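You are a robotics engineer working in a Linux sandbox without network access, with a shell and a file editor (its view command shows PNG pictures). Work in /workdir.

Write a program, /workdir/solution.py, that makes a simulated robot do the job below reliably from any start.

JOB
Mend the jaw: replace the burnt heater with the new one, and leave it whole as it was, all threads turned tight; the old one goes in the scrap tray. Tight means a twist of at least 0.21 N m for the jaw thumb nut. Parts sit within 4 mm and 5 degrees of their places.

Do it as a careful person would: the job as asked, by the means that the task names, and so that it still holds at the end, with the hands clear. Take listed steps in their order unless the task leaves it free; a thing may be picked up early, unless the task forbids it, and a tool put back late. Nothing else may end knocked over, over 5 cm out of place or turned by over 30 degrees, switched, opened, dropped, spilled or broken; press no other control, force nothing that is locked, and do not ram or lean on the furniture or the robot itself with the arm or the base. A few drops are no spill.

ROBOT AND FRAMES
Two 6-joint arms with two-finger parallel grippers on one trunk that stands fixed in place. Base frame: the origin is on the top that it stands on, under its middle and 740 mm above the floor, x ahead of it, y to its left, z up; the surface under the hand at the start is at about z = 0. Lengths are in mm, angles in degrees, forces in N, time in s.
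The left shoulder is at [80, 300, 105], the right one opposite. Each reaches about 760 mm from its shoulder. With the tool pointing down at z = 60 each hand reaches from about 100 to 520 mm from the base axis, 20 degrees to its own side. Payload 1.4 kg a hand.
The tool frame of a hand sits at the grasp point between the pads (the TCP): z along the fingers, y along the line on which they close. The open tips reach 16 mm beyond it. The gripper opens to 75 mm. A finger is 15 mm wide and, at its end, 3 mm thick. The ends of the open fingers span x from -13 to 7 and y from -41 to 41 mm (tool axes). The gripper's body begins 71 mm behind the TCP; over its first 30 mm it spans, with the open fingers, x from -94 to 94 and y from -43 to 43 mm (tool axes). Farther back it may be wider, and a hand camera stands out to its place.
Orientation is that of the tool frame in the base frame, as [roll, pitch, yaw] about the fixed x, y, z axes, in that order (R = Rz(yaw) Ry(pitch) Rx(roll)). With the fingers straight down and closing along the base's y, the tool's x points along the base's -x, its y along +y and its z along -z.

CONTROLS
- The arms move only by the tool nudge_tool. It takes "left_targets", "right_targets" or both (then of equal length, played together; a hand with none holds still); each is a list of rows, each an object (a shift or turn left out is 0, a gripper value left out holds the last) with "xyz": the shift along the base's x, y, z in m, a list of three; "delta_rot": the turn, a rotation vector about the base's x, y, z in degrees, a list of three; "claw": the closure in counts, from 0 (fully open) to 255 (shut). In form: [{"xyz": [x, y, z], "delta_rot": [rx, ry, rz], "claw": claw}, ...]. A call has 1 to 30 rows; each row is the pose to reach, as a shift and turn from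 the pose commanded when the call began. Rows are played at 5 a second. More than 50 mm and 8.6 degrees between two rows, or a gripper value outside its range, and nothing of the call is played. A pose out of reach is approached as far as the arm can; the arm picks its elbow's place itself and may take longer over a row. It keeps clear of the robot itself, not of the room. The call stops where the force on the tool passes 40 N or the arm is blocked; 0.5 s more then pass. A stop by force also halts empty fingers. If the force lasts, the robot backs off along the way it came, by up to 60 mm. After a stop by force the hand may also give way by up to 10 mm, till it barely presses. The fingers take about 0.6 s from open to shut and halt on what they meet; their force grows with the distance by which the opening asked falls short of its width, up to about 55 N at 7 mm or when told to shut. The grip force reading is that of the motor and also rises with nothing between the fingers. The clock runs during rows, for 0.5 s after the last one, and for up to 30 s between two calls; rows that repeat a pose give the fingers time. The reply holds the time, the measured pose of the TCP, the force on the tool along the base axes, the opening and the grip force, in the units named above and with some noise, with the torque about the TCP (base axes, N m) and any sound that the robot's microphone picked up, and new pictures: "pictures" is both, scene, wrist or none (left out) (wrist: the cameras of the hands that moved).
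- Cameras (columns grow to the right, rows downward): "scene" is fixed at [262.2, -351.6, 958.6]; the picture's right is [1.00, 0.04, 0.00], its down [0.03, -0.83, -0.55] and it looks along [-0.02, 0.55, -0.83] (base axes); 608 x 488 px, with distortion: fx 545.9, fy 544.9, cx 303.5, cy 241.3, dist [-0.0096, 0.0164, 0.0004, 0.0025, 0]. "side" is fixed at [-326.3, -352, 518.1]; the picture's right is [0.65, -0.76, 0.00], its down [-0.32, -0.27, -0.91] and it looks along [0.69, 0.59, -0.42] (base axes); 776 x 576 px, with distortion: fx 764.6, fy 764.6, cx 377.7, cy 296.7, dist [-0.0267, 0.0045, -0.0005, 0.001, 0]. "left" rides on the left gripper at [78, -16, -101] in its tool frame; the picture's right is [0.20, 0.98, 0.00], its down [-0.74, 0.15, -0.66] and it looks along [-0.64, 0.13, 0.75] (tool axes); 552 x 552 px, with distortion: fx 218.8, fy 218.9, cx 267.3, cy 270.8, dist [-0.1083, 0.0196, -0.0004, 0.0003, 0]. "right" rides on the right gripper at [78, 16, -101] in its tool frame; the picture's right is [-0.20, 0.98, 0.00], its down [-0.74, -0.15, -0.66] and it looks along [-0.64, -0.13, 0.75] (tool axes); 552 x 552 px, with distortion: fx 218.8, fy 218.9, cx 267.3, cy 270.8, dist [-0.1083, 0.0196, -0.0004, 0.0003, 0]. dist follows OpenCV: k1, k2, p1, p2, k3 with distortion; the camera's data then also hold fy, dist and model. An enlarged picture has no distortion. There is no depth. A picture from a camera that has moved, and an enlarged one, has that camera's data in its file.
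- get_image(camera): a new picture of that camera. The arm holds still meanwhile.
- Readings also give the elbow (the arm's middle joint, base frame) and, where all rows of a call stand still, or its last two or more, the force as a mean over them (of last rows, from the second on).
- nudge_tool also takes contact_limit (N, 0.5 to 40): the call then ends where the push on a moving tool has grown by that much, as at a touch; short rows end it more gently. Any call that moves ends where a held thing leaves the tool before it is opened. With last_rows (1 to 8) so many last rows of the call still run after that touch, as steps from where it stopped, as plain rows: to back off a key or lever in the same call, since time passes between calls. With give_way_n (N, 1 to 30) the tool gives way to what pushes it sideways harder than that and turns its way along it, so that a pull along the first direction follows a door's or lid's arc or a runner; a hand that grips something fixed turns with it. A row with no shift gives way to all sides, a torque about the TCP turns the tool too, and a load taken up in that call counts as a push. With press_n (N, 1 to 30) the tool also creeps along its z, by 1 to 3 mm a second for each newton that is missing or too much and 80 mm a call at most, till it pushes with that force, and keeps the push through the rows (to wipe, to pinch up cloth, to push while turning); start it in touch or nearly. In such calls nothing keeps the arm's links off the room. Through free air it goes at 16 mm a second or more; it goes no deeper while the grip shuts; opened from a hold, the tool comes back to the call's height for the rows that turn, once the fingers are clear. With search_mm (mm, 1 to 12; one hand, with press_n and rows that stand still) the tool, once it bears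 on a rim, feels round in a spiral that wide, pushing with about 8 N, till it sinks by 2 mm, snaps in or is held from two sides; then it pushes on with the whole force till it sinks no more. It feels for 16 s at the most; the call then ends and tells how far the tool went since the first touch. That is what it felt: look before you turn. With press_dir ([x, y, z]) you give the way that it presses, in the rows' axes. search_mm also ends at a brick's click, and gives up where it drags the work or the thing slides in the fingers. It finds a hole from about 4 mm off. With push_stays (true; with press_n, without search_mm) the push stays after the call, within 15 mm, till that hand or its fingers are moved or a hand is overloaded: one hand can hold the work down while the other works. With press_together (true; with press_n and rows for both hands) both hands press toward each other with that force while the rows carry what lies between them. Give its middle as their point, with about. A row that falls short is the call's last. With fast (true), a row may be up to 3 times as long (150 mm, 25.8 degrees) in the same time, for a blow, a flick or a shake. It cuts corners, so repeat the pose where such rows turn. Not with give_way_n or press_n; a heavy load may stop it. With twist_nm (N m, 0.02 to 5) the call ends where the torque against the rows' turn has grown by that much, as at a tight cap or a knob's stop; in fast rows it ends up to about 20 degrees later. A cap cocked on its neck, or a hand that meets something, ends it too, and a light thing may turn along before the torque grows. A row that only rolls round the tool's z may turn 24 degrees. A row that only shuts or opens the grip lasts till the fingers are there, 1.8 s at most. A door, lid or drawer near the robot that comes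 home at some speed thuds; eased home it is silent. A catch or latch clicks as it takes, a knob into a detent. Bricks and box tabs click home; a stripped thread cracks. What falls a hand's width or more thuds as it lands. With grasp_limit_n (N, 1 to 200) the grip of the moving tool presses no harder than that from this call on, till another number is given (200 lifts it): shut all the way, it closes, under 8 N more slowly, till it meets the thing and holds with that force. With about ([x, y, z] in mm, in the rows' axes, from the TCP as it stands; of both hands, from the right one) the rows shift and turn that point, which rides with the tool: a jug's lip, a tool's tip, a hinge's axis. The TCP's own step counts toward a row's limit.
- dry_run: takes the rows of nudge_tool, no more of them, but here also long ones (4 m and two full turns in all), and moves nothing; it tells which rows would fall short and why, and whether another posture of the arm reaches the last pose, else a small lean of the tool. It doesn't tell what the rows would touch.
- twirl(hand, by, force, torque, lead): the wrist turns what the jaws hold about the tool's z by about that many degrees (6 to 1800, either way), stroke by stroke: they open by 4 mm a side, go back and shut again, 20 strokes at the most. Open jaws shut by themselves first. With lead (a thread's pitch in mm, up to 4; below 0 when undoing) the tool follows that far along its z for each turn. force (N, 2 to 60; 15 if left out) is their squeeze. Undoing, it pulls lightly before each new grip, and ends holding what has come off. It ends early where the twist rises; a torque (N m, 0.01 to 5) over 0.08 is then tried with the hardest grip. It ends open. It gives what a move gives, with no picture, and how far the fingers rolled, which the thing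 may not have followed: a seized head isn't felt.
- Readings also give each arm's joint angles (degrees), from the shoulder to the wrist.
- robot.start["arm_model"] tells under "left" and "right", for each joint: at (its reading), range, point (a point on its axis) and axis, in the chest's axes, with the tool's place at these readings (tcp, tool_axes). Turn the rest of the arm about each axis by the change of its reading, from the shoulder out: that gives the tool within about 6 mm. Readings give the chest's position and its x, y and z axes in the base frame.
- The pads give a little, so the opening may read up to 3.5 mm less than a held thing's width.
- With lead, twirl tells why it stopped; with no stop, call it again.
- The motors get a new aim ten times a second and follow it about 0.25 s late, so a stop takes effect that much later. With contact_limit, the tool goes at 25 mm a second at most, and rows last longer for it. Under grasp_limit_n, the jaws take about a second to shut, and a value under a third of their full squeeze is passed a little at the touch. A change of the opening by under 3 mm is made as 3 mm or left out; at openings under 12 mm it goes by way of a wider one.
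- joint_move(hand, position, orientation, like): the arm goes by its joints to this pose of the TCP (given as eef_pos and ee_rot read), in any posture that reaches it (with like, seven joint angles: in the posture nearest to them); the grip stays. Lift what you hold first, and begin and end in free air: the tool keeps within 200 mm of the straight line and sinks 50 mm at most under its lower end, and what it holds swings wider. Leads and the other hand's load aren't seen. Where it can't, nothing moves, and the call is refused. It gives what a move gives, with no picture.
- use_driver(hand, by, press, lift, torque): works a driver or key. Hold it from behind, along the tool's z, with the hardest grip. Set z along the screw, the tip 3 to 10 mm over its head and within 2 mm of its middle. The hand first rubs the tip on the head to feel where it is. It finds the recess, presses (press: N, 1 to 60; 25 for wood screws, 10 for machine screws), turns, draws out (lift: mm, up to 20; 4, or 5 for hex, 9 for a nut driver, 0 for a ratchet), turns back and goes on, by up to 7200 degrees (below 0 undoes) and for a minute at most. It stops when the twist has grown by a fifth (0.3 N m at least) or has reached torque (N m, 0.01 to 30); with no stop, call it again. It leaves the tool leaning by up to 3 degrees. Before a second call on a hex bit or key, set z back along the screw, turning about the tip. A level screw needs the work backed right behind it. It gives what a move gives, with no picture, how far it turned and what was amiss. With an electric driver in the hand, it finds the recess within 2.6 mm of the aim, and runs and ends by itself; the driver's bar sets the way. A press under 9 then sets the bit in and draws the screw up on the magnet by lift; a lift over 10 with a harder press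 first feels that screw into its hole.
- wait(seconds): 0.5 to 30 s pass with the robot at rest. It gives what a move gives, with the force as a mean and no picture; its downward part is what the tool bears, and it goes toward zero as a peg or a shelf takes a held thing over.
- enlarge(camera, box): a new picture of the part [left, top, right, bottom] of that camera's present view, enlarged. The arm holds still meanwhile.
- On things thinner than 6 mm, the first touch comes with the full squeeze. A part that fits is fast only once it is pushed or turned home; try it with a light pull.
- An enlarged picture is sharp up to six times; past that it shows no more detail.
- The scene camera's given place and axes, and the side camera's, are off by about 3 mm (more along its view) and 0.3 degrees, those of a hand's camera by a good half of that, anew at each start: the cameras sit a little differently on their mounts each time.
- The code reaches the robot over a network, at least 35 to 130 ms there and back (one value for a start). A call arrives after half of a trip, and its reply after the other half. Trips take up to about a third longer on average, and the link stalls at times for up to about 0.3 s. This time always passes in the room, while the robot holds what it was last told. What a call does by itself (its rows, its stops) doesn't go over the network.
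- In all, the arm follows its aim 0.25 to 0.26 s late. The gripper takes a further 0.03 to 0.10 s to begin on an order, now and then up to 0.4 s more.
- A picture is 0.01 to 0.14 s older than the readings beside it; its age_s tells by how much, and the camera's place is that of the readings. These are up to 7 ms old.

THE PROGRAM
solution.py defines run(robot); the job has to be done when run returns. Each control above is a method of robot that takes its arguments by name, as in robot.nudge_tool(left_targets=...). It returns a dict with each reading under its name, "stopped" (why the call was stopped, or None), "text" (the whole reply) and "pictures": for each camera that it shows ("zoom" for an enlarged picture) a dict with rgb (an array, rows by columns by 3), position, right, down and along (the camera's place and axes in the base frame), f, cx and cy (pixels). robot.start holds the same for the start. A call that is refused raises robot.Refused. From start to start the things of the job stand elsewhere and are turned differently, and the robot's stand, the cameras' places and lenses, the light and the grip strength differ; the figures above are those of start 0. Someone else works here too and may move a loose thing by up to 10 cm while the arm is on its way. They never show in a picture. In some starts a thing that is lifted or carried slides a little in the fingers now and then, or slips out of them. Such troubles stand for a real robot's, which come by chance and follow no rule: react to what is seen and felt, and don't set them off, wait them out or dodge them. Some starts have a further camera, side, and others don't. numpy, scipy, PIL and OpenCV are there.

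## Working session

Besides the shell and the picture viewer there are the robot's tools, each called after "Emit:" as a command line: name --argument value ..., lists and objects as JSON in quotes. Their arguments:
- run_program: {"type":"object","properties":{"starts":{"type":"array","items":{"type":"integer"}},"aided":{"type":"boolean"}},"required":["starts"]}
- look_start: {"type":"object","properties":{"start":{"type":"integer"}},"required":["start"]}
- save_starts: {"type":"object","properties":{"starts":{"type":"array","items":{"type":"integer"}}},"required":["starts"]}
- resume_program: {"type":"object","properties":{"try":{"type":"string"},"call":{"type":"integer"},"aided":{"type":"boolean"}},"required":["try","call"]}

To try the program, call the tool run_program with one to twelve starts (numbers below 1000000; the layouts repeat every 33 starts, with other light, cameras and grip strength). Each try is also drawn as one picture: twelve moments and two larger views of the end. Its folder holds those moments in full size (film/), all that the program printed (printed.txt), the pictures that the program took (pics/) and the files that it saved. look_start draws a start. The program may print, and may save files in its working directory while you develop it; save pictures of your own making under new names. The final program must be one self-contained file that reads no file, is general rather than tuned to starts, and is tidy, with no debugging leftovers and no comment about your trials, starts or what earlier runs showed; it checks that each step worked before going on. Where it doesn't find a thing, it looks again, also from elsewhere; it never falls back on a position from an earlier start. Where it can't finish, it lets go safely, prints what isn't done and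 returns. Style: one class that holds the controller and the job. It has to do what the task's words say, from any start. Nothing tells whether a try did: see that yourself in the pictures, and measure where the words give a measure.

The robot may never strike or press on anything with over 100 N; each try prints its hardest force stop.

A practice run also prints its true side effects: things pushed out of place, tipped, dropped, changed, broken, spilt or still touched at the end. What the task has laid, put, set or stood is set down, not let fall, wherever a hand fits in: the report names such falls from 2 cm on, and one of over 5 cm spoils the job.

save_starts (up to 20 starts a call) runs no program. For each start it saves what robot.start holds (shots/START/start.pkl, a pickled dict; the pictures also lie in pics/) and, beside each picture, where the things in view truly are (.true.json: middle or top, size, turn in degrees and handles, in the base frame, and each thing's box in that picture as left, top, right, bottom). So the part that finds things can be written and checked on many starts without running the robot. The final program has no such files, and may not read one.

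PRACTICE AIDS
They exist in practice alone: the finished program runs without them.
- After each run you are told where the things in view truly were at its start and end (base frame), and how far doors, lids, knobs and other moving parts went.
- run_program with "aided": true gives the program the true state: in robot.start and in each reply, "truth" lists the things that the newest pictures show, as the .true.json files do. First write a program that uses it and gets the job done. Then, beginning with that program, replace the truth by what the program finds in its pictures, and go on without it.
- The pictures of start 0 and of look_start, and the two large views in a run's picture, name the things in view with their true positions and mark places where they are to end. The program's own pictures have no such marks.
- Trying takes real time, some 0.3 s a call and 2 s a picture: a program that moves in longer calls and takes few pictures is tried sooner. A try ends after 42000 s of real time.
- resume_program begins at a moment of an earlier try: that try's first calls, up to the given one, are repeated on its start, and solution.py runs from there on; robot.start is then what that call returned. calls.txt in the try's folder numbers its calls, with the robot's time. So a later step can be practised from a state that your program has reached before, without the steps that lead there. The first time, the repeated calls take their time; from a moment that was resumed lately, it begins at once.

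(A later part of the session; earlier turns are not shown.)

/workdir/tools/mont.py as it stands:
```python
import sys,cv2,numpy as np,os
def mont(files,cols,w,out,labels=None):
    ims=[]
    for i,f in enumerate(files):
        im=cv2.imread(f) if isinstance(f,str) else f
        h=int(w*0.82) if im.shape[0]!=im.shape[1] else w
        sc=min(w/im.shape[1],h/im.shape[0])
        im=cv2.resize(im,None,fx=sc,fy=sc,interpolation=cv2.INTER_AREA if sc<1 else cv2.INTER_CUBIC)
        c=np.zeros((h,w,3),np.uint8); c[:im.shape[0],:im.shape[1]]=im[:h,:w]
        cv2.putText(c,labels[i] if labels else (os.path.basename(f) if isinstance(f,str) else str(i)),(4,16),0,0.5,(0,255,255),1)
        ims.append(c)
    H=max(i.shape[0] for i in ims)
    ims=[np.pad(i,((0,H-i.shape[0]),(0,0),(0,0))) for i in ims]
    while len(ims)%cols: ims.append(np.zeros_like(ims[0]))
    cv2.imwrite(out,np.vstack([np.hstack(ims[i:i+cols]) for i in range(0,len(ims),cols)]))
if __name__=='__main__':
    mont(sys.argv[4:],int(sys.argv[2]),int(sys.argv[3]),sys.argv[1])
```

View /workdir/view/m1.png

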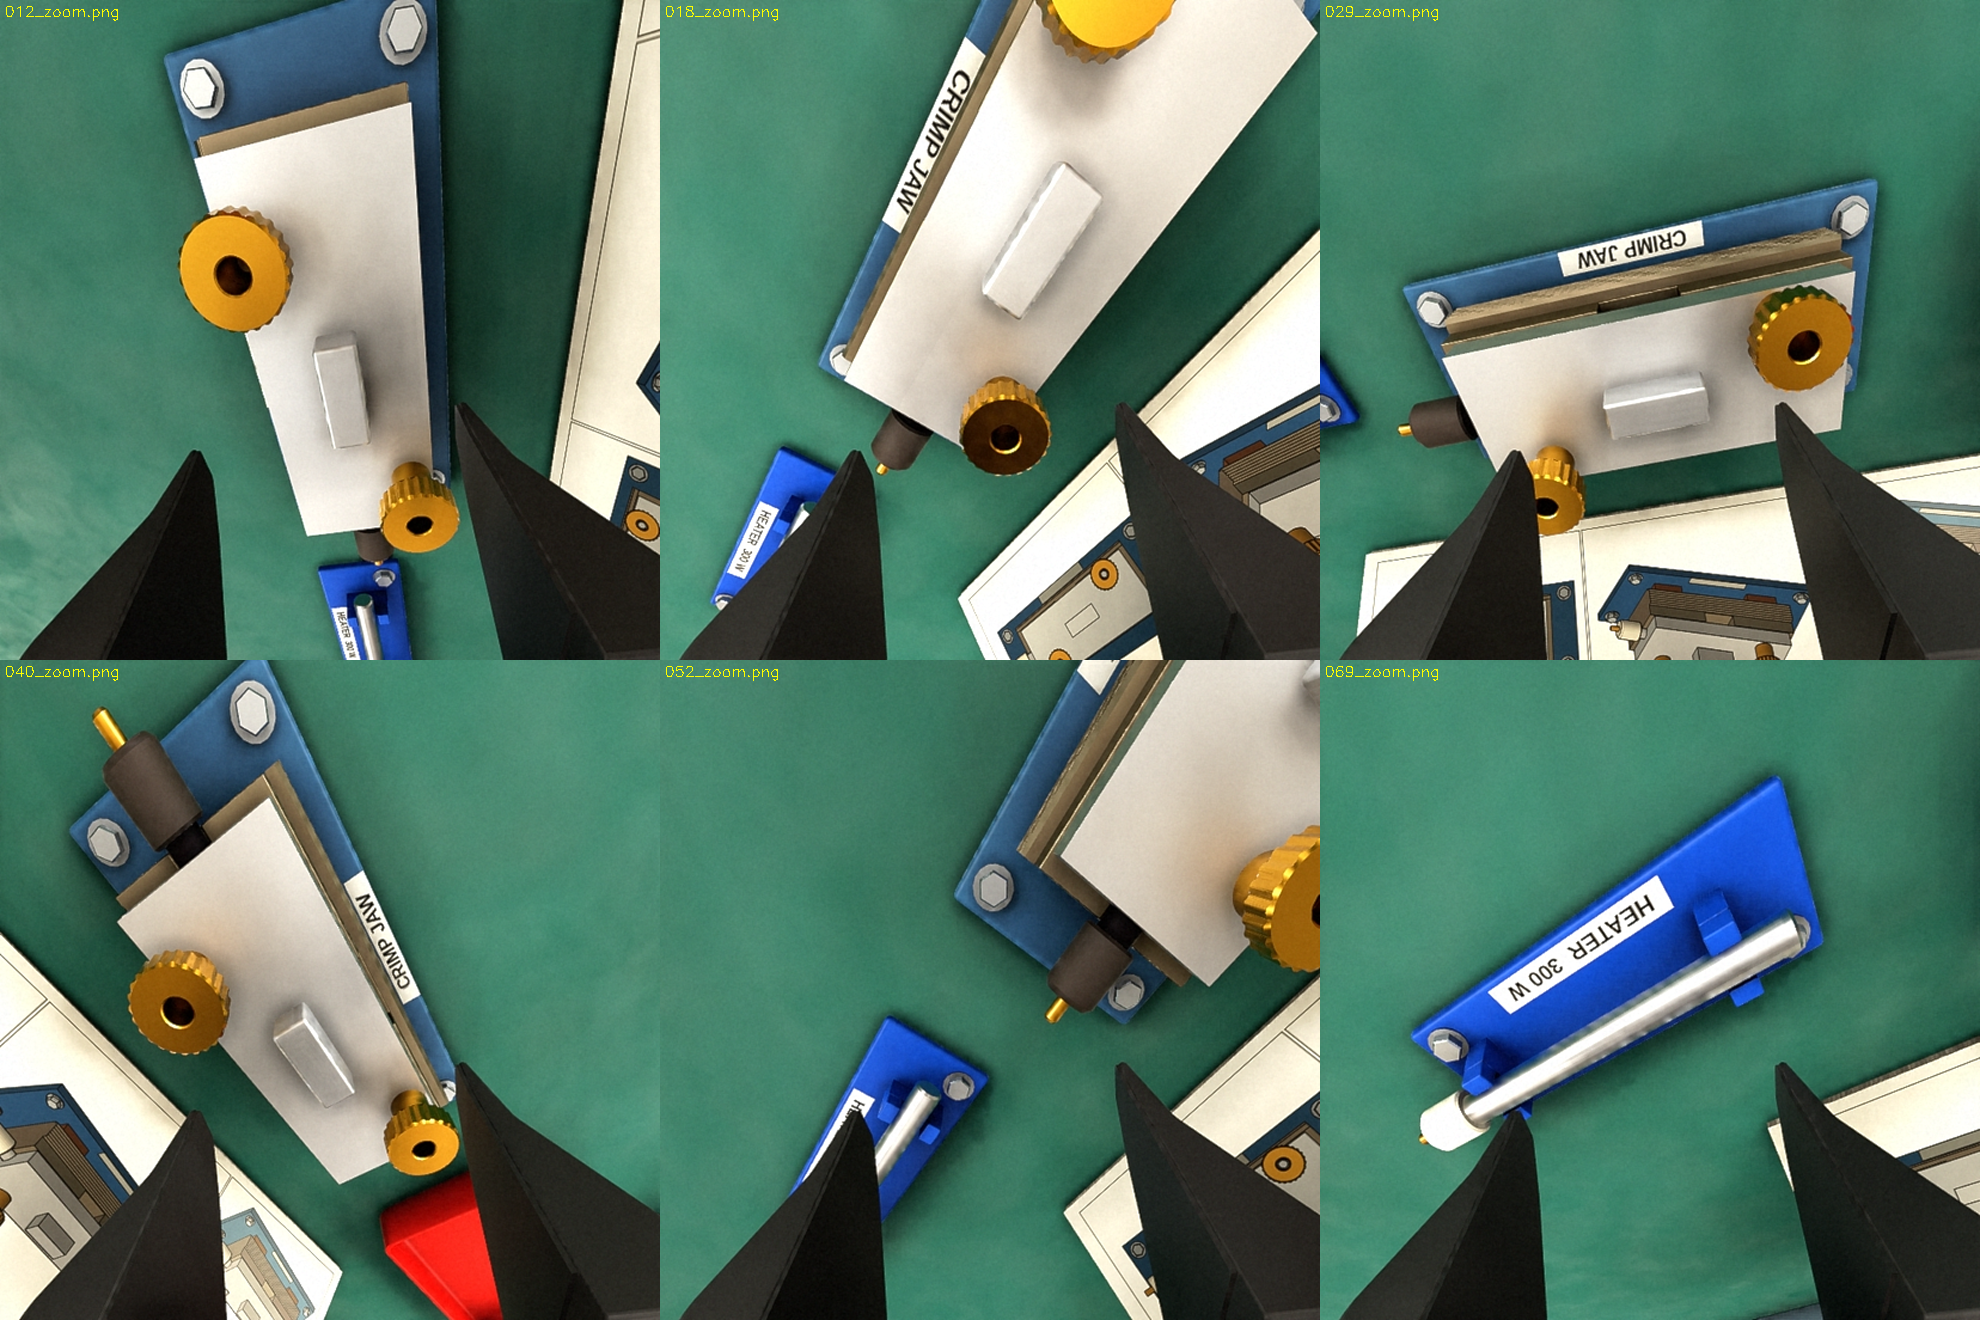

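```bash
cd /workdir; mkdir -p src; cat > src/a_geom.py <<'E'
import math

import cv2
import numpy as np
from scipy.optimize import least_squares
from scipy.spatial import ConvexHull
from scipy.spatial.transform import Rotation

# ---------------------------------------------------------------- poses (4 x 4, mm and degrees)

UP = np.array([0.0, 0.0, 1.0])


def pose(xyz=(0, 0, 0), turn=(0, 0, 0)):
    """The pose with this origin, turned by this rotation vector."""
    out = np.eye(4)
    out[:3, :3] = Rotation.from_rotvec(np.asarray(turn, float), degrees=True).as_matrix()
    out[:3, 3] = xyz
    return out


def inv(T):
    out = np.eye(4)
    out[:3, :3] = T[:3, :3].T
    out[:3, 3] = -T[:3, :3].T @ T[:3, 3]
    return out


def apply(T, points):
    return np.asarray(points, float) @ T[:3, :3].T + T[:3, 3]


def shifted(T, by):
    return pose(by) @ T


def turn_of(T):
    return Rotation.from_matrix(T[:3, :3]).as_rotvec(degrees=True)


def gap(A, B):
    """Shift and rotation vector that lead from pose A to pose B."""
    return B[:3, 3] - A[:3, 3], turn_of(B @ inv(A))


def yaw_of(T):
    return math.degrees(math.atan2(T[1, 0], T[0, 0]))


def slant(a, b=UP):
    """The angle between two unit vectors."""
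    return math.degrees(math.acos(np.clip(np.dot(a, b), -1, 1)))


def norm(v):
    return float(np.linalg.norm(v))


def wrap(angle):
    return (angle + 180) % 360 - 180


# ---------------------------------------------------------------- shapes made of convex pieces

class Shape:
    """Convex pieces and flat marks, kept as points on their edges with the two faces that meet there."""

    SPACING = 1.5

    def __init__(self):
        self.solids = []
        self.edges = np.zeros((0, 15))

    def edge(self, a, b, face1, face2, sharp, weight):
        a, b = np.asarray(a, float), np.asarray(b, float)
        length = norm(b - a)
        count = int(length / self.SPACING + 0.77) or 1
        points = a + np.outer((np.arange(count) + 0.5) / count, b - a)
        rest = np.r_[(b - a) / length, face1, face2, sharp, weight, length / count]
        if weight:
            self.edges = np.vstack([self.edges, np.hstack([points, np.tile(rest, (count, 1))])])

    def solid(self, corners):
        planes = np.unique(ConvexHull(corners).equations.round(4), axis=0)
        middle = np.mean(corners, axis=0)
        self.solids.append((planes, middle, np.linalg.norm(corners - middle, axis=1).max()))
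        return self

    def prism(self, section, axis, ends, weight=1.0, rims=(1, 1), smooth=False):
        """A convex, anticlockwise section drawn out along an axis."""
        section = np.asarray(section, float)
        frame = np.roll(np.eye(3), -(axis + 1), axis=0)
        rings = [np.c_[section, np.full(len(section), end)] @ frame for end in ends]
        sides = np.cross(np.roll(rings[0], -1, axis=0) - rings[0], frame[2])
        sides /= np.linalg.norm(sides, axis=1)[:, None]
        for i in range(len(section)):
            self.edge(rings[0][i], rings[1][i], sides[i - 1], sides[i], not smooth, weight)
            for ring, sign, rim in zip(rings, (-1, 1), rims):
                self.edge(ring[i - 1], ring[i], sides[i - 1], sign * frame[2], True, weight * rim)
        return self.solid(np.vstack(rings))

    def box(self, x, y, z, **how):
        return self.prism([(x[0], y[0]), (x[1], y[0]), (x[1], y[1]), (x[0], y[1])], 2, z, **how)

    def rod(self, centre, radius, axis, ends, **how):
        return self.prism(circle(centre, radius), axis, ends, smooth=True, **how)

    def mark(self, outline, z, weight=1.0, facing=1):
        for a, b in zip(outline, np.roll(outline, 1, axis=0)):
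            self.edge((*a, z), (*b, z), facing * UP, facing * UP, True, weight)
        return self

    def joined(self, other, at=np.eye(4)):
        out, rows = Shape(), other.edges.copy()
        rows[:, :3] = apply(at, rows[:, :3])
        rows[:, 3:12] = (rows[:, 3:12].reshape(-1, 3) @ at[:3, :3].T).reshape(-1, 9)
        out.edges = np.vstack([self.edges, rows])
        out.solids = self.solids + [(planes @ inv(at), apply(at, middle), size) for planes, middle, size in other.solids]
        return out

    def hides(self, points, eye):
        """Which of these points lie behind or in the shape, seen from the eye."""
        hidden = np.zeros(len(points), bool)
        rays = eye - points
        rays /= np.linalg.norm(rays, axis=1)[:, None]
        for planes, middle, size in self.solids:
            near = np.flatnonzero(~hidden & (np.linalg.norm(np.cross(middle - points, rays), axis=1) < size))
            height = points[near] @ planes[:, :3].T + planes[:, 3] + 0.05
            rate = rays[near] @ planes[:, :3].T + 1e-12
            reach = -height / rate
            enter = np.where(rate < 0, reach, 0).max(axis=1)
            leave = np.where(rate > 0, reach, np.inf).min(axis=1)
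            hidden[near] = (enter < leave) & (enter < np.linalg.norm(eye - points[near], axis=1))
        return hidden

    def facing(self, eye):
        """The numbers of the edge points that can show from the eye."""
        rows = self.edges
        rays = eye - rows[:, :3]
        front1, front2 = (rays * rows[:, 6:9]).sum(1) > 0, (rays * rows[:, 9:12]).sum(1) > 0
        return np.flatnonzero((front1 != front2) | (front1 & (rows[:, 12] > 0)))


def circle(centre, radius, count=28):
    angles = np.arange(count) * 2 * math.pi / count
    return np.asarray(centre, float) + radius * 1.004 * np.c_[np.cos(angles), np.sin(angles)]


def rectangle(x, y):
    return np.array([(x[0], y[0]), (x[1], y[0]), (x[1], y[1]), (x[0], y[1])], float)

E
cat > src/b_vision.py <<'E'

# ---------------------------------------------------------------- pictures and the fitting of shapes to them

class Picture:
    """A camera's picture with its lens; points are given in the camera's own axes."""

    def __init__(self, data):
        self.rgb = np.asarray(data['rgb'])[:, :, :3]
        self.size = np.array(self.rgb.shape[1::-1])
        self.focal = np.array([data['f'], data.get('fy', data['f'])], float)
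        self.centre = np.array([data['cx'], data['cy']], float)
        self.dist = np.asarray(data.get('dist', np.zeros(5)), float)
        self.pose = np.eye(4)
        self.pose[:3, :3] = Rotation.from_matrix(np.array([data[k] for k in ('right', 'down', 'along')]).T).as_matrix()
        self.pose[:3, 3] = data['position']
        self.tones = np.log(cv2.GaussianBlur(self.rgb.astype(np.float32), (0, 0), 0.7) + 50)
        self._ridges = None

    def pixels(self, points):
        flat = points[..., :2] / np.maximum(points[..., 2:], 1e-3)
        x, y = flat[..., 0], flat[..., 1]
        k1, k2, p1, p2, k3 = self.dist
        r2 = np.minimum(x * x + y * y, 6)
        scale = 1 + r2 * (k1 + r2 * (k2 + r2 * k3))
        bent = np.stack([x * scale + 2 * p1 * x * y + p2 * (r2 + 2 * x * x),
                         y * scale + p1 * (r2 + 2 * y * y) + 2 * p2 * x * y], axis=-1)
        return bent * self.focal + self.centre

    def rays(self, pixels):
        pixels = np.asarray(pixels, float)
        rays = np.concatenate([(pixels - self.centre) / self.focal, np.ones_like(pixels[..., :1])], axis=-1)
        for _ in range(20):
            rays[..., :2] += (pixels - self.pixels(rays)) / self.focal
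        return rays

    def inside(self, pixels, margin=3):
        return ((pixels > margin) & (pixels < self.size - 1 - margin)).all(axis=-1)

    @staticmethod
    def sample(image, pixels):
        pixels = np.asarray(pixels, np.float32)
        return cv2.remap(image, pixels[..., 0], pixels[..., 1], cv2.INTER_LINEAR, borderMode=cv2.BORDER_REPLICATE)

    def steps(self, pixels, across, reach):
        """Offsets and strengths of the steps in colour on short lines across an outline."""
        offsets = np.arange(-reach - 2, reach + 3)
        along = across[:, ::-1] * (1, -1)
        lines = pixels[:, None] + offsets[None, :, None] * across[:, None]
        profile = sum(self.sample(self.tones, lines + k * along[:, None]) for k in (-1.5, 0, 1.5)) / 3
        slope = np.linalg.norm(profile[:, 2:] - profile[:, :-2], axis=2)
        before, here, after = slope[:, :-2], slope[:, 1:-1], slope[:, 2:]
        peak = (here >= before) & (here > after)
        exact = offsets[2:-2] + np.where(peak, 0.5 * (before - after) / np.minimum(before - 2 * here + after, -1e-9), 0)
        return exact, np.where(peak, here ** 2 / (here ** 2 + 0.15 ** 2), 0)

    def ridges(self):
        """For each of eight directions, a blurred map of the edges that face that way."""
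        if self._ridges is None:
            smooth = cv2.GaussianBlur(self.tones, (0, 0), 0.8)
            dx, dy = (cv2.Sobel(smooth, cv2.CV_32F, *order, scale=0.25) for order in ((1, 0), (0, 1)))
            xx, yy, xy = (dx * dx).sum(2), (dy * dy).sum(2), (dx * dy).sum(2)
            energy = xx + yy
            strength = energy / (cv2.GaussianBlur(energy, (0, 0), 2.5) * 2 + 0.12 ** 2)
            angle = np.arctan2(2 * xy, xx - yy)
            self._ridges = np.array([cv2.GaussianBlur(strength * np.exp(4 * (np.cos(angle - k * math.pi / 4) - 1)),
                                                      (0, 0), 1.6) for k in range(8)])
            self._ridges -= 0.6 * self._ridges.mean(axis=0)
        return self._ridges


class Fit:
    """A shape's pose, brought onto the edges in one or more pictures taken from the same place."""

    def __init__(self, pictures, shape, guess, others=None, spread=(10, 10, 10, 6, 6, 6), pivot=(0, 0, 0)):
        """guess and others are in the camera's axes; spread is how far off the guess may be, in the shape's axes."""
        self.pictures, self.shape, self.others = pictures, shape, others or Shape()
        self.guess, self.pose = guess, guess
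        self.spread, self.pivot = np.asarray(spread, float), np.asarray(pivot, float)
        self.support, self.length, self.error = 0.0, 0.0, self.spread

    def moved(self, T, step):
        return T @ pose(self.pivot + step[:3], step[3:]) @ pose(-self.pivot)

    def outline(self, picture):
        """Visible edge points: their numbers, pixels, directions across the edge, and weights."""
        eye = inv(self.pose)[:3, 3]
        index = self.shape.facing(eye)
        rows = self.shape.edges[index]
        points = apply(self.pose, rows[:, :3])
        pixels = picture.pixels(points)
        keep = picture.inside(pixels) & (points[:, 2] > 15)
        keep[keep] = ~self.others.hides(points[keep], np.zeros(3))
        keep[keep] = ~self.shape.hides(rows[keep, :3], eye)
        index, rows, pixels = index[keep], rows[keep], pixels[keep]
        along = picture.pixels(apply(self.pose, rows[:, :3] + rows[:, 3:6] * rows[:, 14:])) - pixels
        length = np.linalg.norm(along, axis=1) + 1e-9
        return index, pixels, along[:, ::-1] * (1, -1) / length[:, None], rows[:, 13] * np.minimum(length, 6) / 4

    def slopes(self, picture, index, across):
        """How far each edge point moves across its edge for a step of each of the six coordinates."""
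        points = self.shape.edges[index, :3]
        here = picture.pixels(apply(self.pose, points))
        return np.stack([((picture.pixels(apply(self.moved(self.pose, step), points)) - here) * across).sum(1) * 100
                         for step in np.eye(6) / 100], axis=1)

    def refine(self, widths=(4, 3, 2, 1.4, 1, 1)):
        for width in widths:
            seen = []
            for picture in self.pictures:
                index, pixels, across, weight = self.outline(picture)
                if len(index) > 5:
                    seen.append((*picture.steps(pixels, across, int(3 * width + 1)), weight,
                                 self.slopes(picture, index, across)))
            if not seen:
                self.support = self.length = 0.0
                return self
            offset, strength, weight, slopes = (np.concatenate(part) for part in zip(*seen))
            away = pose(-self.pivot) @ inv(self.guess) @ self.pose @ pose(self.pivot)
            away, step, rows = np.r_[away[:3, 3], turn_of(away)], np.zeros(6), np.arange(len(weight))
            for _ in range(6):
                match = strength * np.exp(-0.5 * ((offset - (slopes @ step)[:, None]) / width) ** 2)
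                best = match.argmax(axis=1)
                trust = weight * match[rows, best] / (4 * width ** 2)
                firm = slopes.T @ (slopes * trust[:, None]) + np.diag(self.spread ** -2)
                step = np.linalg.solve(firm, slopes.T @ (trust * offset[rows, best]) - away / self.spread ** 2)
            self.pose = self.moved(self.pose, step)
            self.length = weight.sum()
            self.support = float(weight @ match[rows, best] / self.length)
            self.error = np.sqrt(np.diag(np.linalg.inv(firm)))
        return self

    def search(self, reach, turns=(0,), scales=(1,), tries=4):
        """Slide the outline over the first picture by up to reach pixels, and refine the best places."""
        picture = self.pictures[0]
        index, pixels, across, weight = self.outline(picture)
        if len(index) < 10:
            return self
        thin = slice(None, None, len(index) // 350 + 1)
        points, across, weight = self.shape.edges[index[thin], :3], across[thin], weight[thin]
        middle = apply(self.pose, np.average(points, axis=0, weights=weight))
        axis = middle / norm(middle)
        ridges = np.pad(picture.ridges(), ((0, 0), (2 * reach, 2 * reach), (2 * reach, 2 * reach)))
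        places = []
        for turn in turns:
            ways = np.round((np.arctan2(across[:, 1], across[:, 0]) + math.radians(turn)) * 8 / math.pi).astype(int) % 8
            for scale in scales:
                trial = pose(middle * (1 / scale - 1), axis * turn) @ self.pose
                corners = np.clip(picture.pixels(apply(trial, points)).round().astype(int) + reach, 0,
                                  picture.size + 2 * reach - 1)
                score = sum(w * ridges[k, v:v + 2 * reach + 1, u:u + 2 * reach + 1]
                            for (u, v), k, w in zip(corners, ways, weight))
                tops = np.argwhere(score == cv2.dilate(score, np.ones((7, 7))))
                places += sorted(((score[v, u], np.array([u, v]) - reach, trial) for v, u in tops),
                                 key=lambda place: -place[0])[:2]
        fits = [self.copy(self.pose).refine()]
        for _, slide, trial in sorted(places, key=lambda place: -place[0])[:tries]:
            ray = picture.rays(picture.pixels(middle) + slide)
            swing = pose(turn=np.degrees(np.cross(axis, ray / norm(ray))))
            fits.append(self.copy(swing @ trial).refine())
        return max(fits, key=lambda fit: fit.support * fit.length ** 0.5)

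    def copy(self, at):
        twin = Fit(self.pictures, self.shape, self.guess, self.others, self.spread, self.pivot)
        twin.pose = at
        return twin

E
cat > tools/common.py <<'E'
import sys,pickle,json,glob,os,time
sys.path.insert(0,'/workdir/tools')
from mont import mont
for f in ['a_geom','b_vision']: exec(open(f'/workdir/src/{f}.py').read())
np.set_printoptions(precision=2,suppress=True,linewidth=200)
def load_pic(png):
    d=json.load(open(png[:-4]+'.json')); d['rgb']=cv2.imread(png)[:,:,::-1].copy(); return Picture(d)
def overlay(fit,k=0,sc=2,im=None,col=(255,0,255)):
    p=fit.pictures[k]
    if im is None: im=cv2.resize(p.rgb[:,:,::-1],None,fx=sc,fy=sc,interpolation=cv2.INTER_CUBIC)
    i,px,ac,w=fit.outline(p)
    for u in px: cv2.circle(im,tuple(((u+0.5)*sc-0.5).round().astype(int)),1 if sc>=2 else 0,col,-1)
    return im
def tool_pose(r,h):
    T=np.eye(4); T[:3,:3]=Rotation.from_euler('xyz',r[h+'_ee_rot'],degrees=True).as_matrix(); T[:3,3]=r[h+'_eef_pos']; return T
E
cat > tools/t1.py <<'E'
from common import *
D0=dict(px=100,py=45,pz=8,bx=89,by=34,wr=7,wz=9.3,hr=5.2,hz=14,jx=75,jy=30,jz=48,jz0=16,fy=-34,fz=36,lx=30,ly0=-44,ly1=-35,barz0=50.4,gx=18,gy=6,nr=13.6,nz=83,sr=7.5,holer=4.3,ntop=94,hx0=78,hx1=98,headr=9.5,hzc=50,pin=107,pinr=2)
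def jaw(d):
    g=type('g',(),d)
    s=Shape().box((-g.px,g.px),(-g.py,g.py),(0,g.pz),rims=(0.3,1))
    for a in (-1,1):
        for b in (-1,1):
            s.mark(circle((a*g.bx,b*g.by),g.wr),g.wz); s.rod((a*g.bx,b*g.by),g.hr,2,(g.pz,g.hz),weight=0.001)
    s.mark(rectangle((-g.lx,g.lx),(g.ly0,g.ly1)),g.pz)
    s.box((-g.jx,g.jx),(-g.jy,g.jy),(g.jz0,g.jz)).box((-g.jx,g.jx),(g.fy,-g.jy),(g.jz0+2,g.fz),weight=0.3)
    s.box((-70,70),(-29,29),(g.barz0,64)).box((-g.gx,g.gx),(-g.gy,g.gy),(64,79),weight=0.3)
    for a in (-1,1):
        c=(45*a,20*a)
        s.rod(c,g.nr,2,(g.nz,g.ntop)).rod(c,g.sr,2,(64,g.nz)).mark(circle(c,g.holer),g.ntop)
    s.rod((0,g.hzc),g.headr,0,(g.hx0,g.hx1)).rod((0,g.hzc),g.pinr,0,(g.hx1,g.pin))
    return s
def bundle(fits,build,d,free=None,iters=4,width=1.2):
    keys=free or list(d)
    for it in range(iters):
        S=build(d); Ss=[build({**d,k:d[k]+1e-3}) for k in keys]
        H=np.eye(len(keys))*1e-2; g=np.zeros(len(keys))
        for f in fits:
            f.shape=S; f.refine((2,1.4,1))
            A=[];B=[];r=[];W=[]
            for p in f.pictures:
                i,px,ac,w=f.outline(p)
                if len(i)<6: continue
                off,st=p.steps(px,ac,6); m=st*np.exp(-0.5*(off/(width*(2 if it<iters-2 else 1)))**2); b=m.argmax(1); n=np.arange(len(i))
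                A.append(f.slopes(p,i,ac)); B.append(np.stack([((p.pixels(apply(f.pose,s.edges[i,:3]))-px)*ac).sum(1)*1e3 for s in Ss],1)); r.append(off[n,b]); W.append(np.minimum(w,1.5)*m[n,b])
            A,B,r,W=map(np.concatenate,(A,B,r,W)); sw=np.sqrt(W); A=A*sw[:,None];B=B*sw[:,None];r=r*sw
            Q,_=np.linalg.qr(A); B=B-Q@(Q.T@B); r=r-Q@(Q.T@r)
            H+=B.T@B; g+=B.T@r
        dx=np.linalg.solve(H+np.eye(len(keys))*0.5,g)
        d={**d,**{k:d[k]+x for k,x in zip(keys,dx)}}
    sd=np.sqrt(np.diag(np.linalg.inv(H)))
    print(', '.join(f'{k}={d[k]:.2f}({s:.2f})' for k,s in zip(keys,sd)))
    return d
if __name__=='__main__':
    S=jaw(D0); print(len(S.edges))
    start,log=pickle.load(open('runs/005_start1/log.pkl','rb'))
    J=pose((357,-138,0),(0,0,-45)); fits=[]; ims=[]
    for n,(name,tag,k,r) in enumerate(log):
        if name=='get_image':
            P=Picture(r['pictures']['right']); Z=Picture(log[n+1][3]['pictures']['zoom']); T=tool_pose(log[n-1][3],'right')
            t=time.time(); f=Fit([P],S,inv(P.pose)@J,pivot=(0,0,50)).search(30,(-4,0,4),(0.94,1,1.06)); t=time.time()-t
            f2=Fit([Z,P],S,f.pose,pivot=(0,0,50)).refine()
            true=J@inv(f2.pose)@inv(P.pose)@T
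            print(n,f'{t:.2f} sup {f.support:.2f} {f2.support:.2f} len {f2.length:.0f}',f2.error,'err',*gap(T,true),'d',*gap(inv(f.pose),inv(f2.pose)))
            if f2.length>300: fits.append(f2)
    J0=pose((357,209,0),(0,0,-135))
    for n in (5,7,8):
        Z=load_pic(f'runs/004_start0/pics/00{n}_zoom.png'); f=Fit([Z],S,inv(Z.pose)@J0,pivot=(0,0,50)).search(40,(-2,0,2),(0.97,1,1.03)); print(f.support); fits.append(f)
    d=bundle(fits,jaw,D0,iters=6)
    mont([overlay(fits[i]) for i in (1,4,6,-3,-2,-1)],3,660,'view/m1.png')
E
python3 tools/t1.py
```

```text
5816
4 0.31 sup 0.74 0.75 len 1149 [0.05 0.05 0.2  0.08 0.08 0.05] err [  1.45 -10.74  -4.34] [1.02 3.54 0.47] d [-0.22  1.41  0.43] [-0.43 -0.02 -0.13]
9 0.28 sup 0.78 0.74 len 1312 [0.04 0.04 0.13 0.06 0.06 0.05] err [  1.14 -10.51  -4.76] [1.04 3.65 0.49] d [-0.07  0.43  0.28] [-0.2   0.02  0.  ]
14 0.27 sup 0.72 0.67 len 1253 [0.05 0.03 0.12 0.07 0.08 0.05] err [ 4.78 -7.95 -4.65] [0.82 3.11 0.45] d [-0.96  0.86 -0.05] [-0.37 -0.33 -0.09]
19 0.36 sup 0.62 0.60 len 1569 [0.07 0.07 0.18 0.09 0.08 0.06] err [ 4.55 -8.86 -4.82] [0.6  3.12 0.7 ] d [-0.59 -0.82 -0.66] [ 0.19 -0.18 -0.02]
24 0.34 sup 0.65 0.61 len 1703 [0.06 0.05 0.14 0.08 0.07 0.05] err [ 4.88 -4.29 -5.37] [0.41 3.42 0.58] d [0.4  0.02 0.45] [-0.11  0.06  0.  ]
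29 0.36 sup 0.69 0.67 len 1742 [0.05 0.04 0.16 0.07 0.08 0.04] err [ 2.07 -2.97 -7.73] [0.24 3.19 0.44] d [-0.15 -0.19  0.12] [ 0.04 -0.13  0.05]
34 0.34 sup 0.69 0.65 len 1733 [0.04 0.05 0.15 0.08 0.07 0.05] err [ 0.   -3.28 -8.49] [0.39 3.26 0.32] d [0.25 0.58 0.1 ] [-0.13 -0.01  0.1 ]
39 0.35 sup 0.65 0.59 len 1882 [0.06 0.06 0.11 0.07 0.06 0.05] err [ 4.61 -3.57 -7.53] [-0.15  3.39  1.41] d [-0.52  0.68  0.87] [-0.36 -0.14 -0.13]
44 0.26 sup 0.71 0.65 len 1239 [0.04 0.1  0.24 0.09 0.11 0.08] err [ 3.95 -4.13 -4.41] [1.84 2.53 0.57] d [-0.17 -0.53  0.18] [ 0.1  -0.03 -0.15]
49 0.00 sup 0.00 0.00 len 0 [10. 10. 10.  6.  6.  6.] err [ 0. -0.  0.] [-0. -0.  0.] d [0. 0. 0.] [0. 0. 0.]
54 0.00 sup 0.00 0.00 len 0 [10. 10. 10.  6.  6.  6.] err [ 0. -0.  0.] [0. 0. 0.] d [0. 0. 0.] [0. 0. 0.]
59 0.21 sup 0.51 0.51 len 290 [0.4  0.62 0.9  0.43 0.48 0.38] err [  4.    -3.92 -10.38] [3.62 3.24 0.57] d [ 0.46  0.04 -0.18] [-0.    0.15  0.05]
0.4801399598870011
0.6025338307895948
0.5798225145617858
px=99.83(0.03), py=44.85(0.02), pz=6.92(0.05), bx=88.94(0.03), by=33.98(0.03), wr=7.51(0.02), wz=9.25(0.06), hr=4.69(0.55), hz=13.68(1.68), jx=74.80(0.02), jy=29.91(0.02), jz=49.37(0.05), jz0=14.91(0.14), fy=-33.95(0.03), fz=39.17(0.11), lx=30.26(0.05), ly0=-44.82(0.03), ly1=-35.30(0.03), barz0=49.70(0.06), gx=17.51(0.05), gy=6.28(0.03), nr=13.71(0.01), nz=82.87(0.05), sr=7.77(0.03), holer=4.24(0.02), ntop=93.01(0.03), hx0=77.42(0.04), hx1=97.85(0.05), headr=9.20(0.03), hzc=49.69(0.06), pin=106.63(0.09), pinr=2.23(0.05)
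```

View /workdir/view/m1.png

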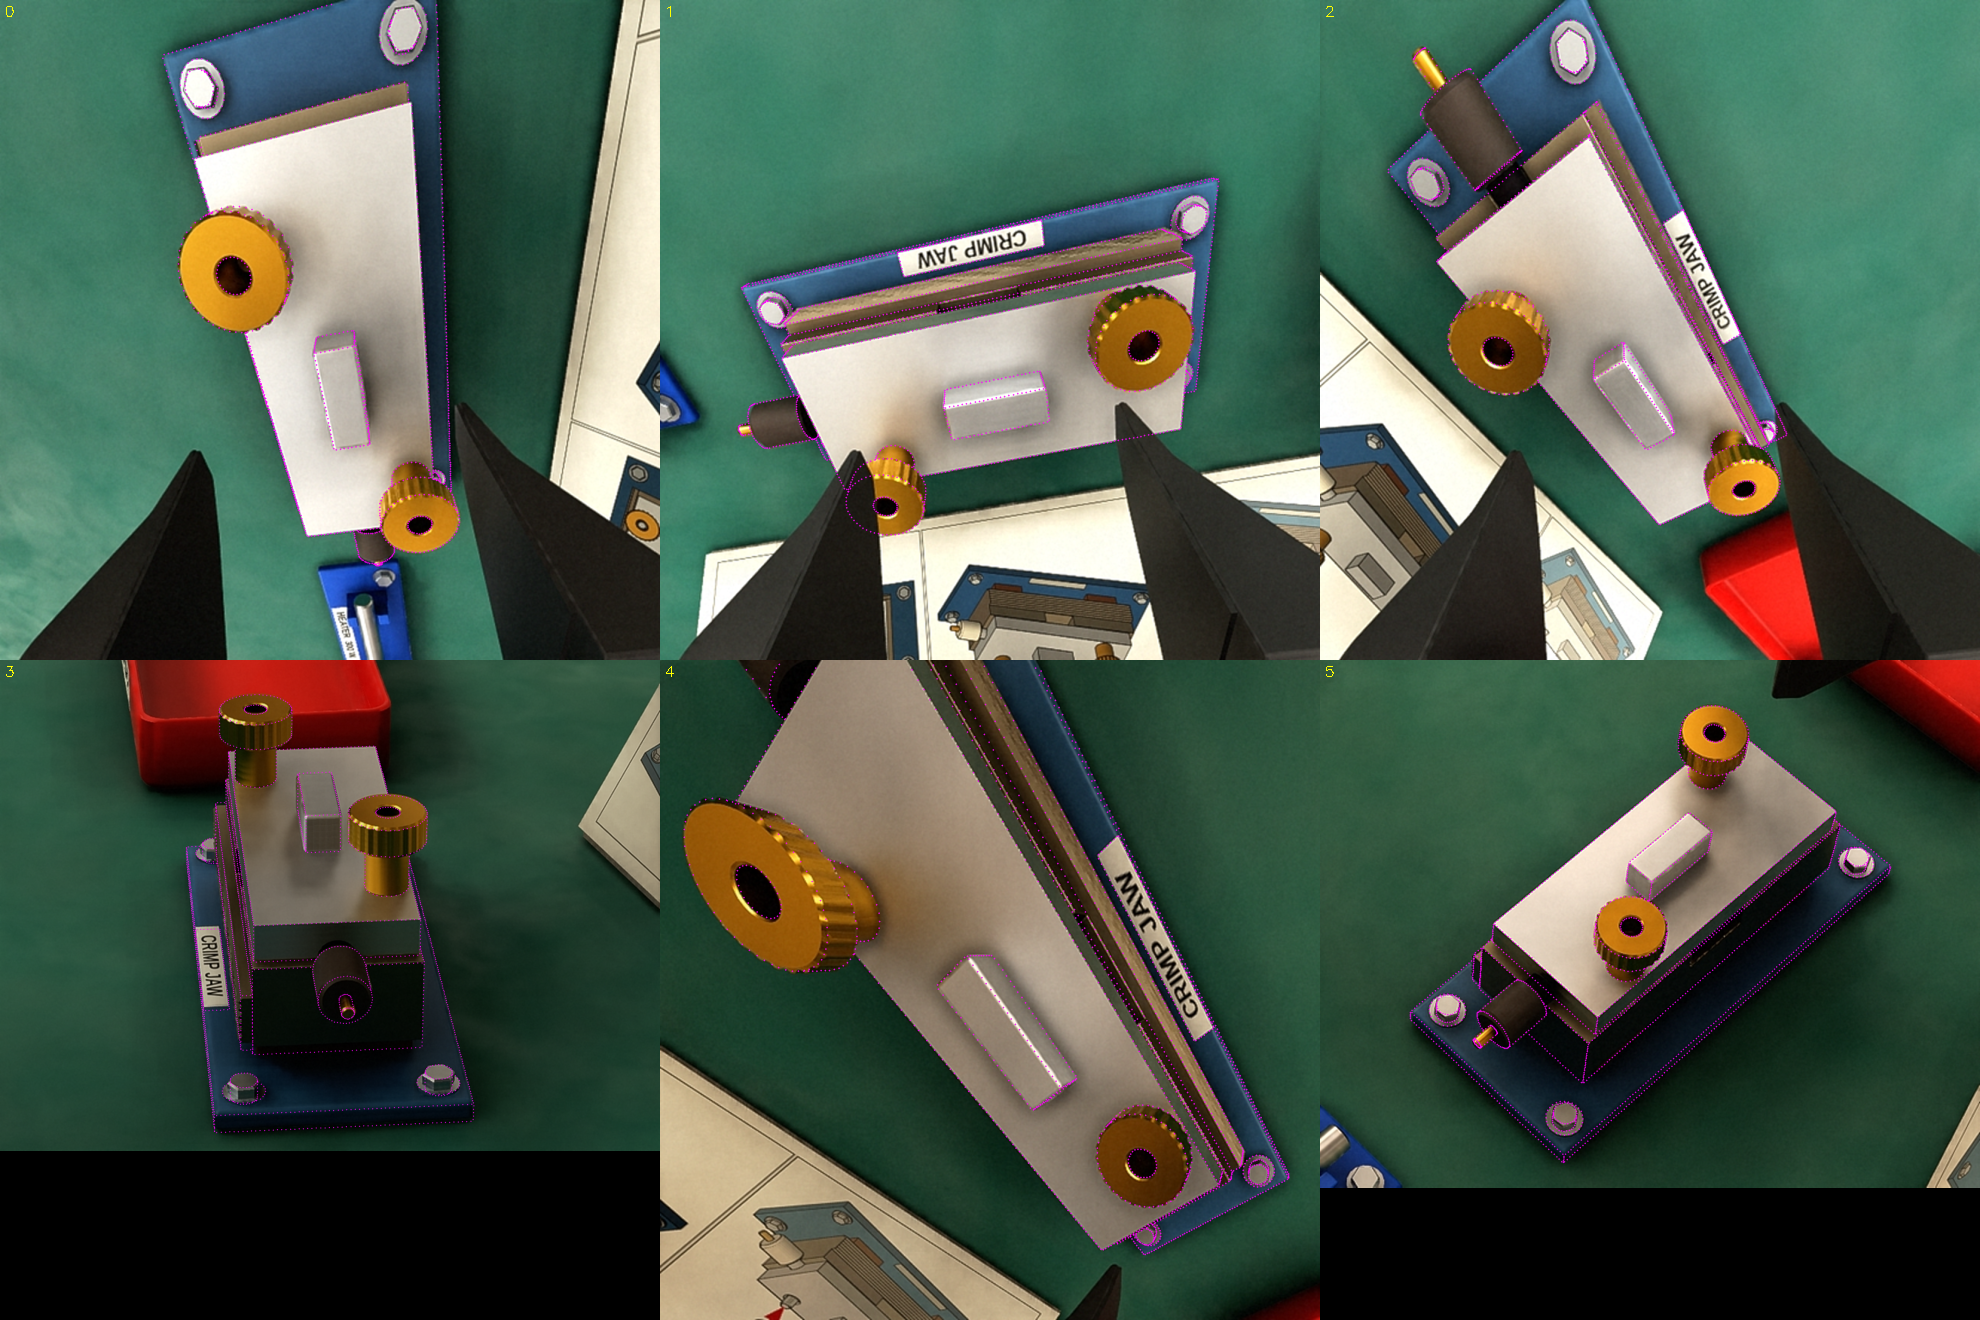

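```bash
cd /workdir; cat > exp/base2.py <<'E'
import pickle
np.set_printoptions(precision=2,suppress=True,linewidth=200)
DOWN=pose(turn=(0,180,0))
def tool(p,yaw,lean=0): return pose(p,(0,0,yaw))@pose(turn=(0,-lean,0))@DOWN
def nutshape():
    return Shape().rod((0,0),13.7,2,(18.9,29)).rod((0,0),7.75,2,(0,18.9)).mark(circle((0,0),4.25),29)
def barshape():
    return Shape().box((-70,70),(-29,29),(50,64)).box((-17.5,17.5),(-6.2,6.2),(64,79),weight=0.3)
def bodyshape():
    s=Shape().box((-99.8,99.8),(-44.85,44.85),(0,7),rims=(0.3,1))
    for a in (-1,1):
        for b in (-1,1): s.mark(circle((a*89,b*34),7.5),9.25)
    s.mark(rectangle((-30.2,30.2),(-44.8,-35.3)),7.5)
    return s.box((-74.8,74.8),(-29.9,29.9),(15,49.4)).box((-74.8,74.8),(-34,-30),(17,39),weight=0.3)
NUT,BAR,BODY=nutshape(),barshape(),bodyshape()
class X:
    def __init__(s,robot,hand,J):
        s.r=robot; s.h=hand; s.last=robot.start; s.log=[]; s.J=J
        s.dp=np.zeros(3); s.dR=np.eye(4); s.eye=np.zeros(3); s.shape=BODY.joined(BAR).joined(NUT,pose((45,20,64))).joined(NUT,pose((-45,-20,64)))
    def read(s):
        T=np.eye(4); T[:3,:3]=Rotation.from_euler('xyz',s.last[s.h+'_ee_rot'],degrees=True).as_matrix(); T[:3,3]=s.last[s.h+'_eef_pos']; return T
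    def true(s):
        T=s.read(); U=s.dR@T; U[:3,3]=T[:3,3]+s.dp; return U
    def call(s,name,tag='',**k):
        r=getattr(s.r,name)(**k)
        if s.h+'_eef_pos' in r: s.last=r
        s.log.append((name,tag,k,r))
        return r
    def note(s):
        return [l for l in s.last['text'].split('\n') if not l.startswith(('left_','right_','chest','clock')) and 'joints allow' not in l]
    def show(s,tag=''):
        l=s.last;h=s.h; U=inv(s.J)@s.true()
        print(tag,'t',l['clock'],'J',U[:3,3],'z',U[:3,2]*57.3,'yaw %.1f'%yaw_of(U@DOWN),'F',l[h+'_force'],'T',l[h+'_torque'],'w',l[h+'_gripper_width'],l[h+'_grasp_force'],'stop',l['stopped'],s.note())
    def shift(s,d,rot=(0,0,0),claw=None,step=25,astep=6,hold=0,tag='',**k):
        d=np.array(d,float);rot=np.array(rot,float)
        n=max(1,int(math.ceil(max(np.linalg.norm(d)/step,np.linalg.norm(rot)/astep))))
        n=min(n,30-hold)
        rows=[dict(xyz=list(d*min(i,n)/n/1000),delta_rot=list(rot*min(i,n)/n)) for i in range(1,n+1+hold)]
        if claw is not None:
            for r in rows: r['claw']=claw
        return s.call('nudge_tool',tag,**{s.h+'_targets':rows},**k)
    def grip(s,w,**k): return s.shift((0,0,0),claw=int(round(255*(1-w/75))),hold=2,**k)
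    def goto(s,T,it=2,**k):
        for i in range(it): s.shift(*gap(s.true(),s.J@T),**k)
    def pic(s,tag=''):
        return Picture(s.call('get_image',tag,camera=s.h)['pictures'][s.h])
    def zoom(s,box,cam=None,tag=''):
        return Picture(s.call('enlarge',tag,camera=cam or s.h,box=[int(b) for b in box])['pictures']['zoom'])
    def look(s,reach=14,box=(130,60,410,340)):
        P=s.pic(); Z=s.zoom(box); mount=shifted(inv(s.read())@P.pose,s.eye); cam=s.true()@mount
        f=Fit([P],s.shape,inv(cam)@s.J,pivot=(0,0,50)).search(reach,(-3,0,3),(0.95,1,1.05))
        f=Fit([Z,P],s.shape,f.pose,pivot=(0,0,50)).refine()
        U=s.J@inv(f.pose)@inv(mount); ch=gap(s.true(),U); s.dp,r=gap(s.read(),U); s.dR=pose(turn=r)
        print('look sup %.2f len %.0f'%(f.support,f.length),'err',s.dp,r,'change',*ch)
        s.log.append(('fix','',{},dict(U=U,fit=f.pose,mount=mount,read=s.read(),q=s.last[s.h+'_joint angles'],sup=f.support)))
    def far(s,p,half=45):
        for c in ('scene','side'):
            P=Picture(s.r.start['pictures'][c]) if 'pictures' in s.r.start and c in s.r.start['pictures'] else Picture(s.call('get_image',camera=c)['pictures'][c])
            u=P.pixels(apply(inv(P.pose)@s.J,p)); s.zoom([u[0]-half,u[1]-half,u[0]+half,u[1]+half],c)
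    def save(s): pickle.dump((s.r.start,s.log),open('log.pkl','wb'))
E
cat > exp/e2.py <<'E'
def run(robot):
    x=X(robot,'right',pose((357,-138,0),(0,0,-45)))
    x.goto(tool((40,-190,90),0,-20))
    for w in (75,58,42,26,10,0):
        x.grip(w); x.show(); x.pic('finger'); x.zoom([140,190,420,470],tag='finger'); x.zoom([180,190,370,380],tag='finger')
    x.grip(50)
    x.shift((0,0,45))
    x.goto(tool((30,10,130),45)); x.look(30)
    x.goto(tool((45,20,115),45)); x.look()
    x.goto(tool((45,20,94),45)); x.look(); x.goto(tool((45,20,94),45)); x.show('at'); x.look()
    x.far((45,20,90))
    x.grip(0,grasp_limit_n=15); x.show('shut'); x.look(box=(207,200,327,320))
    x.call('twirl',hand='right',by=-360,lead=-1.0,force=30); x.show('twirl'); x.look()
    x.far((45,20,90))
    x.save()
E
cat src/a_geom.py src/b_vision.py exp/base2.py exp/e2.py > solution.py
```

```text
(no output)
```

Emit:
run_program --starts '[1]' --aided true

```text
start 1: the program ran to its end; ended at 65 s after 54 calls; force stops 0; side effects: none; picture: runs/006_start1/film.png
truly, at the start (base frame, mm): new heater middle [520.0, -323.0, 26.0], turned 45.0 degrees; clamp bar middle [357.0, -138.0, 65.0], turned -45.0 degrees; jaw thumb nut middle [311.0, -120.0, 79.0], turned -45.0 degrees; jaw thumb nut middle [403.0, -156.0, 79.0], turned -45.0 degrees; burnt heater middle [375.0, -156.0, 50.0], turned 56.0 degrees; scrap tray top [159.0, 46.0, 4.0], turned -43.0 degrees; leaflet middle [494.0, 4.0, 133.0], turned -46.0 degrees; scrap tray middle [159.0, 46.0, 18.0], turned -43.0 degrees
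truly, at the end (base frame, mm): new heater middle [520.0, -323.0, 26.0], turned 45.0 degrees; clamp bar middle [357.0, -138.0, 65.0], turned -45.0 degrees; jaw thumb nut middle [311.0, -120.0, 79.0], turned -45.0 degrees; jaw thumb nut middle [403.0, -156.0, 80.0], turned -48.0 degrees; burnt heater middle [375.0, -156.0, 50.0], turned 56.0 degrees; scrap tray top [159.0, 46.0, 4.0], turned -43.0 degrees; leaflet middle [494.0, 4.0, 133.0], turned -46.0 degrees; scrap tray middle [159.0, 46.0, 18.0], turned -43.0 degrees
 t 4.3 J [  40.31 -191.06   90.  ] z [-19.6    0.24 -53.84] yaw -0.4 F [0.2, 0.8, -0.1] T [0.02, 0.01, 0.0] w 75.1 0.0 stop None []
 t 5.8 J [  40.38 -190.28   90.1 ] z [-19.6    0.17 -53.84] yaw -0.2 F [-1.5, 0.1, -0.8] T [0.0, -0.01, 0.04] w 58.1 0.2 stop None []
 t 7.3 J [  40.38 -190.28   90.1 ] z [-19.6    0.17 -53.84] yaw -0.2 F [0.4, 0.0, 0.8] T [-0.03, 0.03, 0.04] w 42.2 0.2 stop None []
 t 8.8 J [  40.59 -190.64   90.1 ] z [-19.6    0.17 -53.84] yaw -0.5 F [1.3, -0.9, -0.9] T [-0.02, -0.02, 0.01] w 25.9 0.0 stop None []
 t 10.3 J [  40.52 -190.57   90.1 ] z [-19.6    0.14 -53.84] yaw -0.4 F [-0.1, 0.4, -0.1] T [-0.04, 0.02, 0.02] w 10.0 0.1 stop None []
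 t 11.8 J [  40.52 -190.57   90.1 ] z [-19.6    0.14 -53.84] yaw -0.4 F [0.5, -0.5, -0.3] T [0.0, 0.06, 0.02] w 0.0 45.8 stop None []
look sup 0.76 len 1520 err [ 4.52 -7.43 -4.88] [1.12 3.2  0.49] change [ 4.52 -7.43 -4.88] [1.12 3.2  0.49]
look sup 0.77 len 1221 err [ 4.42 -9.03 -5.82] [0.96 3.47 0.55] change [-0.1  -1.6  -0.94] [-0.16  0.26  0.06]
look sup 0.77 len 1200 err [ 4.4  -9.23 -5.4 ] [0.92 3.33 0.56] change [-0.02 -0.2   0.42] [-0.03 -0.14  0.02]
at t 23.4 J [44.92 19.28 93.8 ] z [  0.11  -0.02 -57.3 ] yaw 44.9 F [1.8, 0.0, 0.5] T [0.03, 0.0, -0.02] w 49.6 0.1 stop None []
look sup 0.76 len 1213 err [ 4.5  -8.77 -5.46] [0.85 3.4  0.62] change [ 0.11  0.45 -0.06] [-0.08  0.07  0.06]
shut t 26.6 J [45.88 18.48 93.74] z [  0.47  -0.48 -57.3 ] yaw 45.0 F [-0.3, -0.1, 0.4] T [-0.04, 0.0, -0.03] w 27.4 16.9 stop None []
look sup 0.68 len 783 err [ 4.25 -9.2  -5.94] [0.78 3.4  0.54] change [-0.26 -0.43 -0.48] [-0.07  0.   -0.07]
twirl t 64.7 J [ 51.3   20.61 102.76] z [ -0.18   0.14 -57.3 ] yaw 42.6 F [0.4, 1.2, 1.1] T [-0.03, 0.01, -0.01] w 42.9 0.0 stop None ['fingers rolled: -360.0', 'strokes: 4']
look sup 0.78 len 1151 err [ 3.46 -7.62 -5.88] [0.85 3.28 0.71] change [-0.79  1.58  0.05] [ 0.08 -0.12  0.17]
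```

```bash
cd /workdir; ls runs/006_start1/pics | grep png | tr '\n' ' '; python3 - <<'E'
import sys,glob; sys.path.insert(0,'tools')
from mont import mont
z=sorted(glob.glob('runs/006_start1/pics/*zoom.png'))
mont([z[0],z[1],z[6],z[11]]+z[-7:]+['runs/006_start1/film/09_'+[f for f in __import__('os').listdir('runs/006_start1/film') if f.startswith('09')][0][3:]],4,500,'view/m1.png')
E
```

```text
000_left.png 000_right.png 000_scene.png 000_side.png 004_right.png 005_zoom.png 006_zoom.png 009_right.png 010_zoom.png 011_zoom.png 013_right.png 014_zoom.png 015_zoom.png 017_right.png 018_zoom.png 019_zoom.png 021_right.png 022_zoom.png 023_zoom.png 026_right.png 027_zoom.png 028_zoom.png 034_right.png 035_zoom.png 038_right.png 039_zoom.png 042_right.png 043_zoom.png 047_right.png 048_zoom.png 049_zoom.png 050_zoom.png 052_right.png 053_zoom.png 056_right.png 057_zoom.png 058_zoom.png 059_zoom.png 
```

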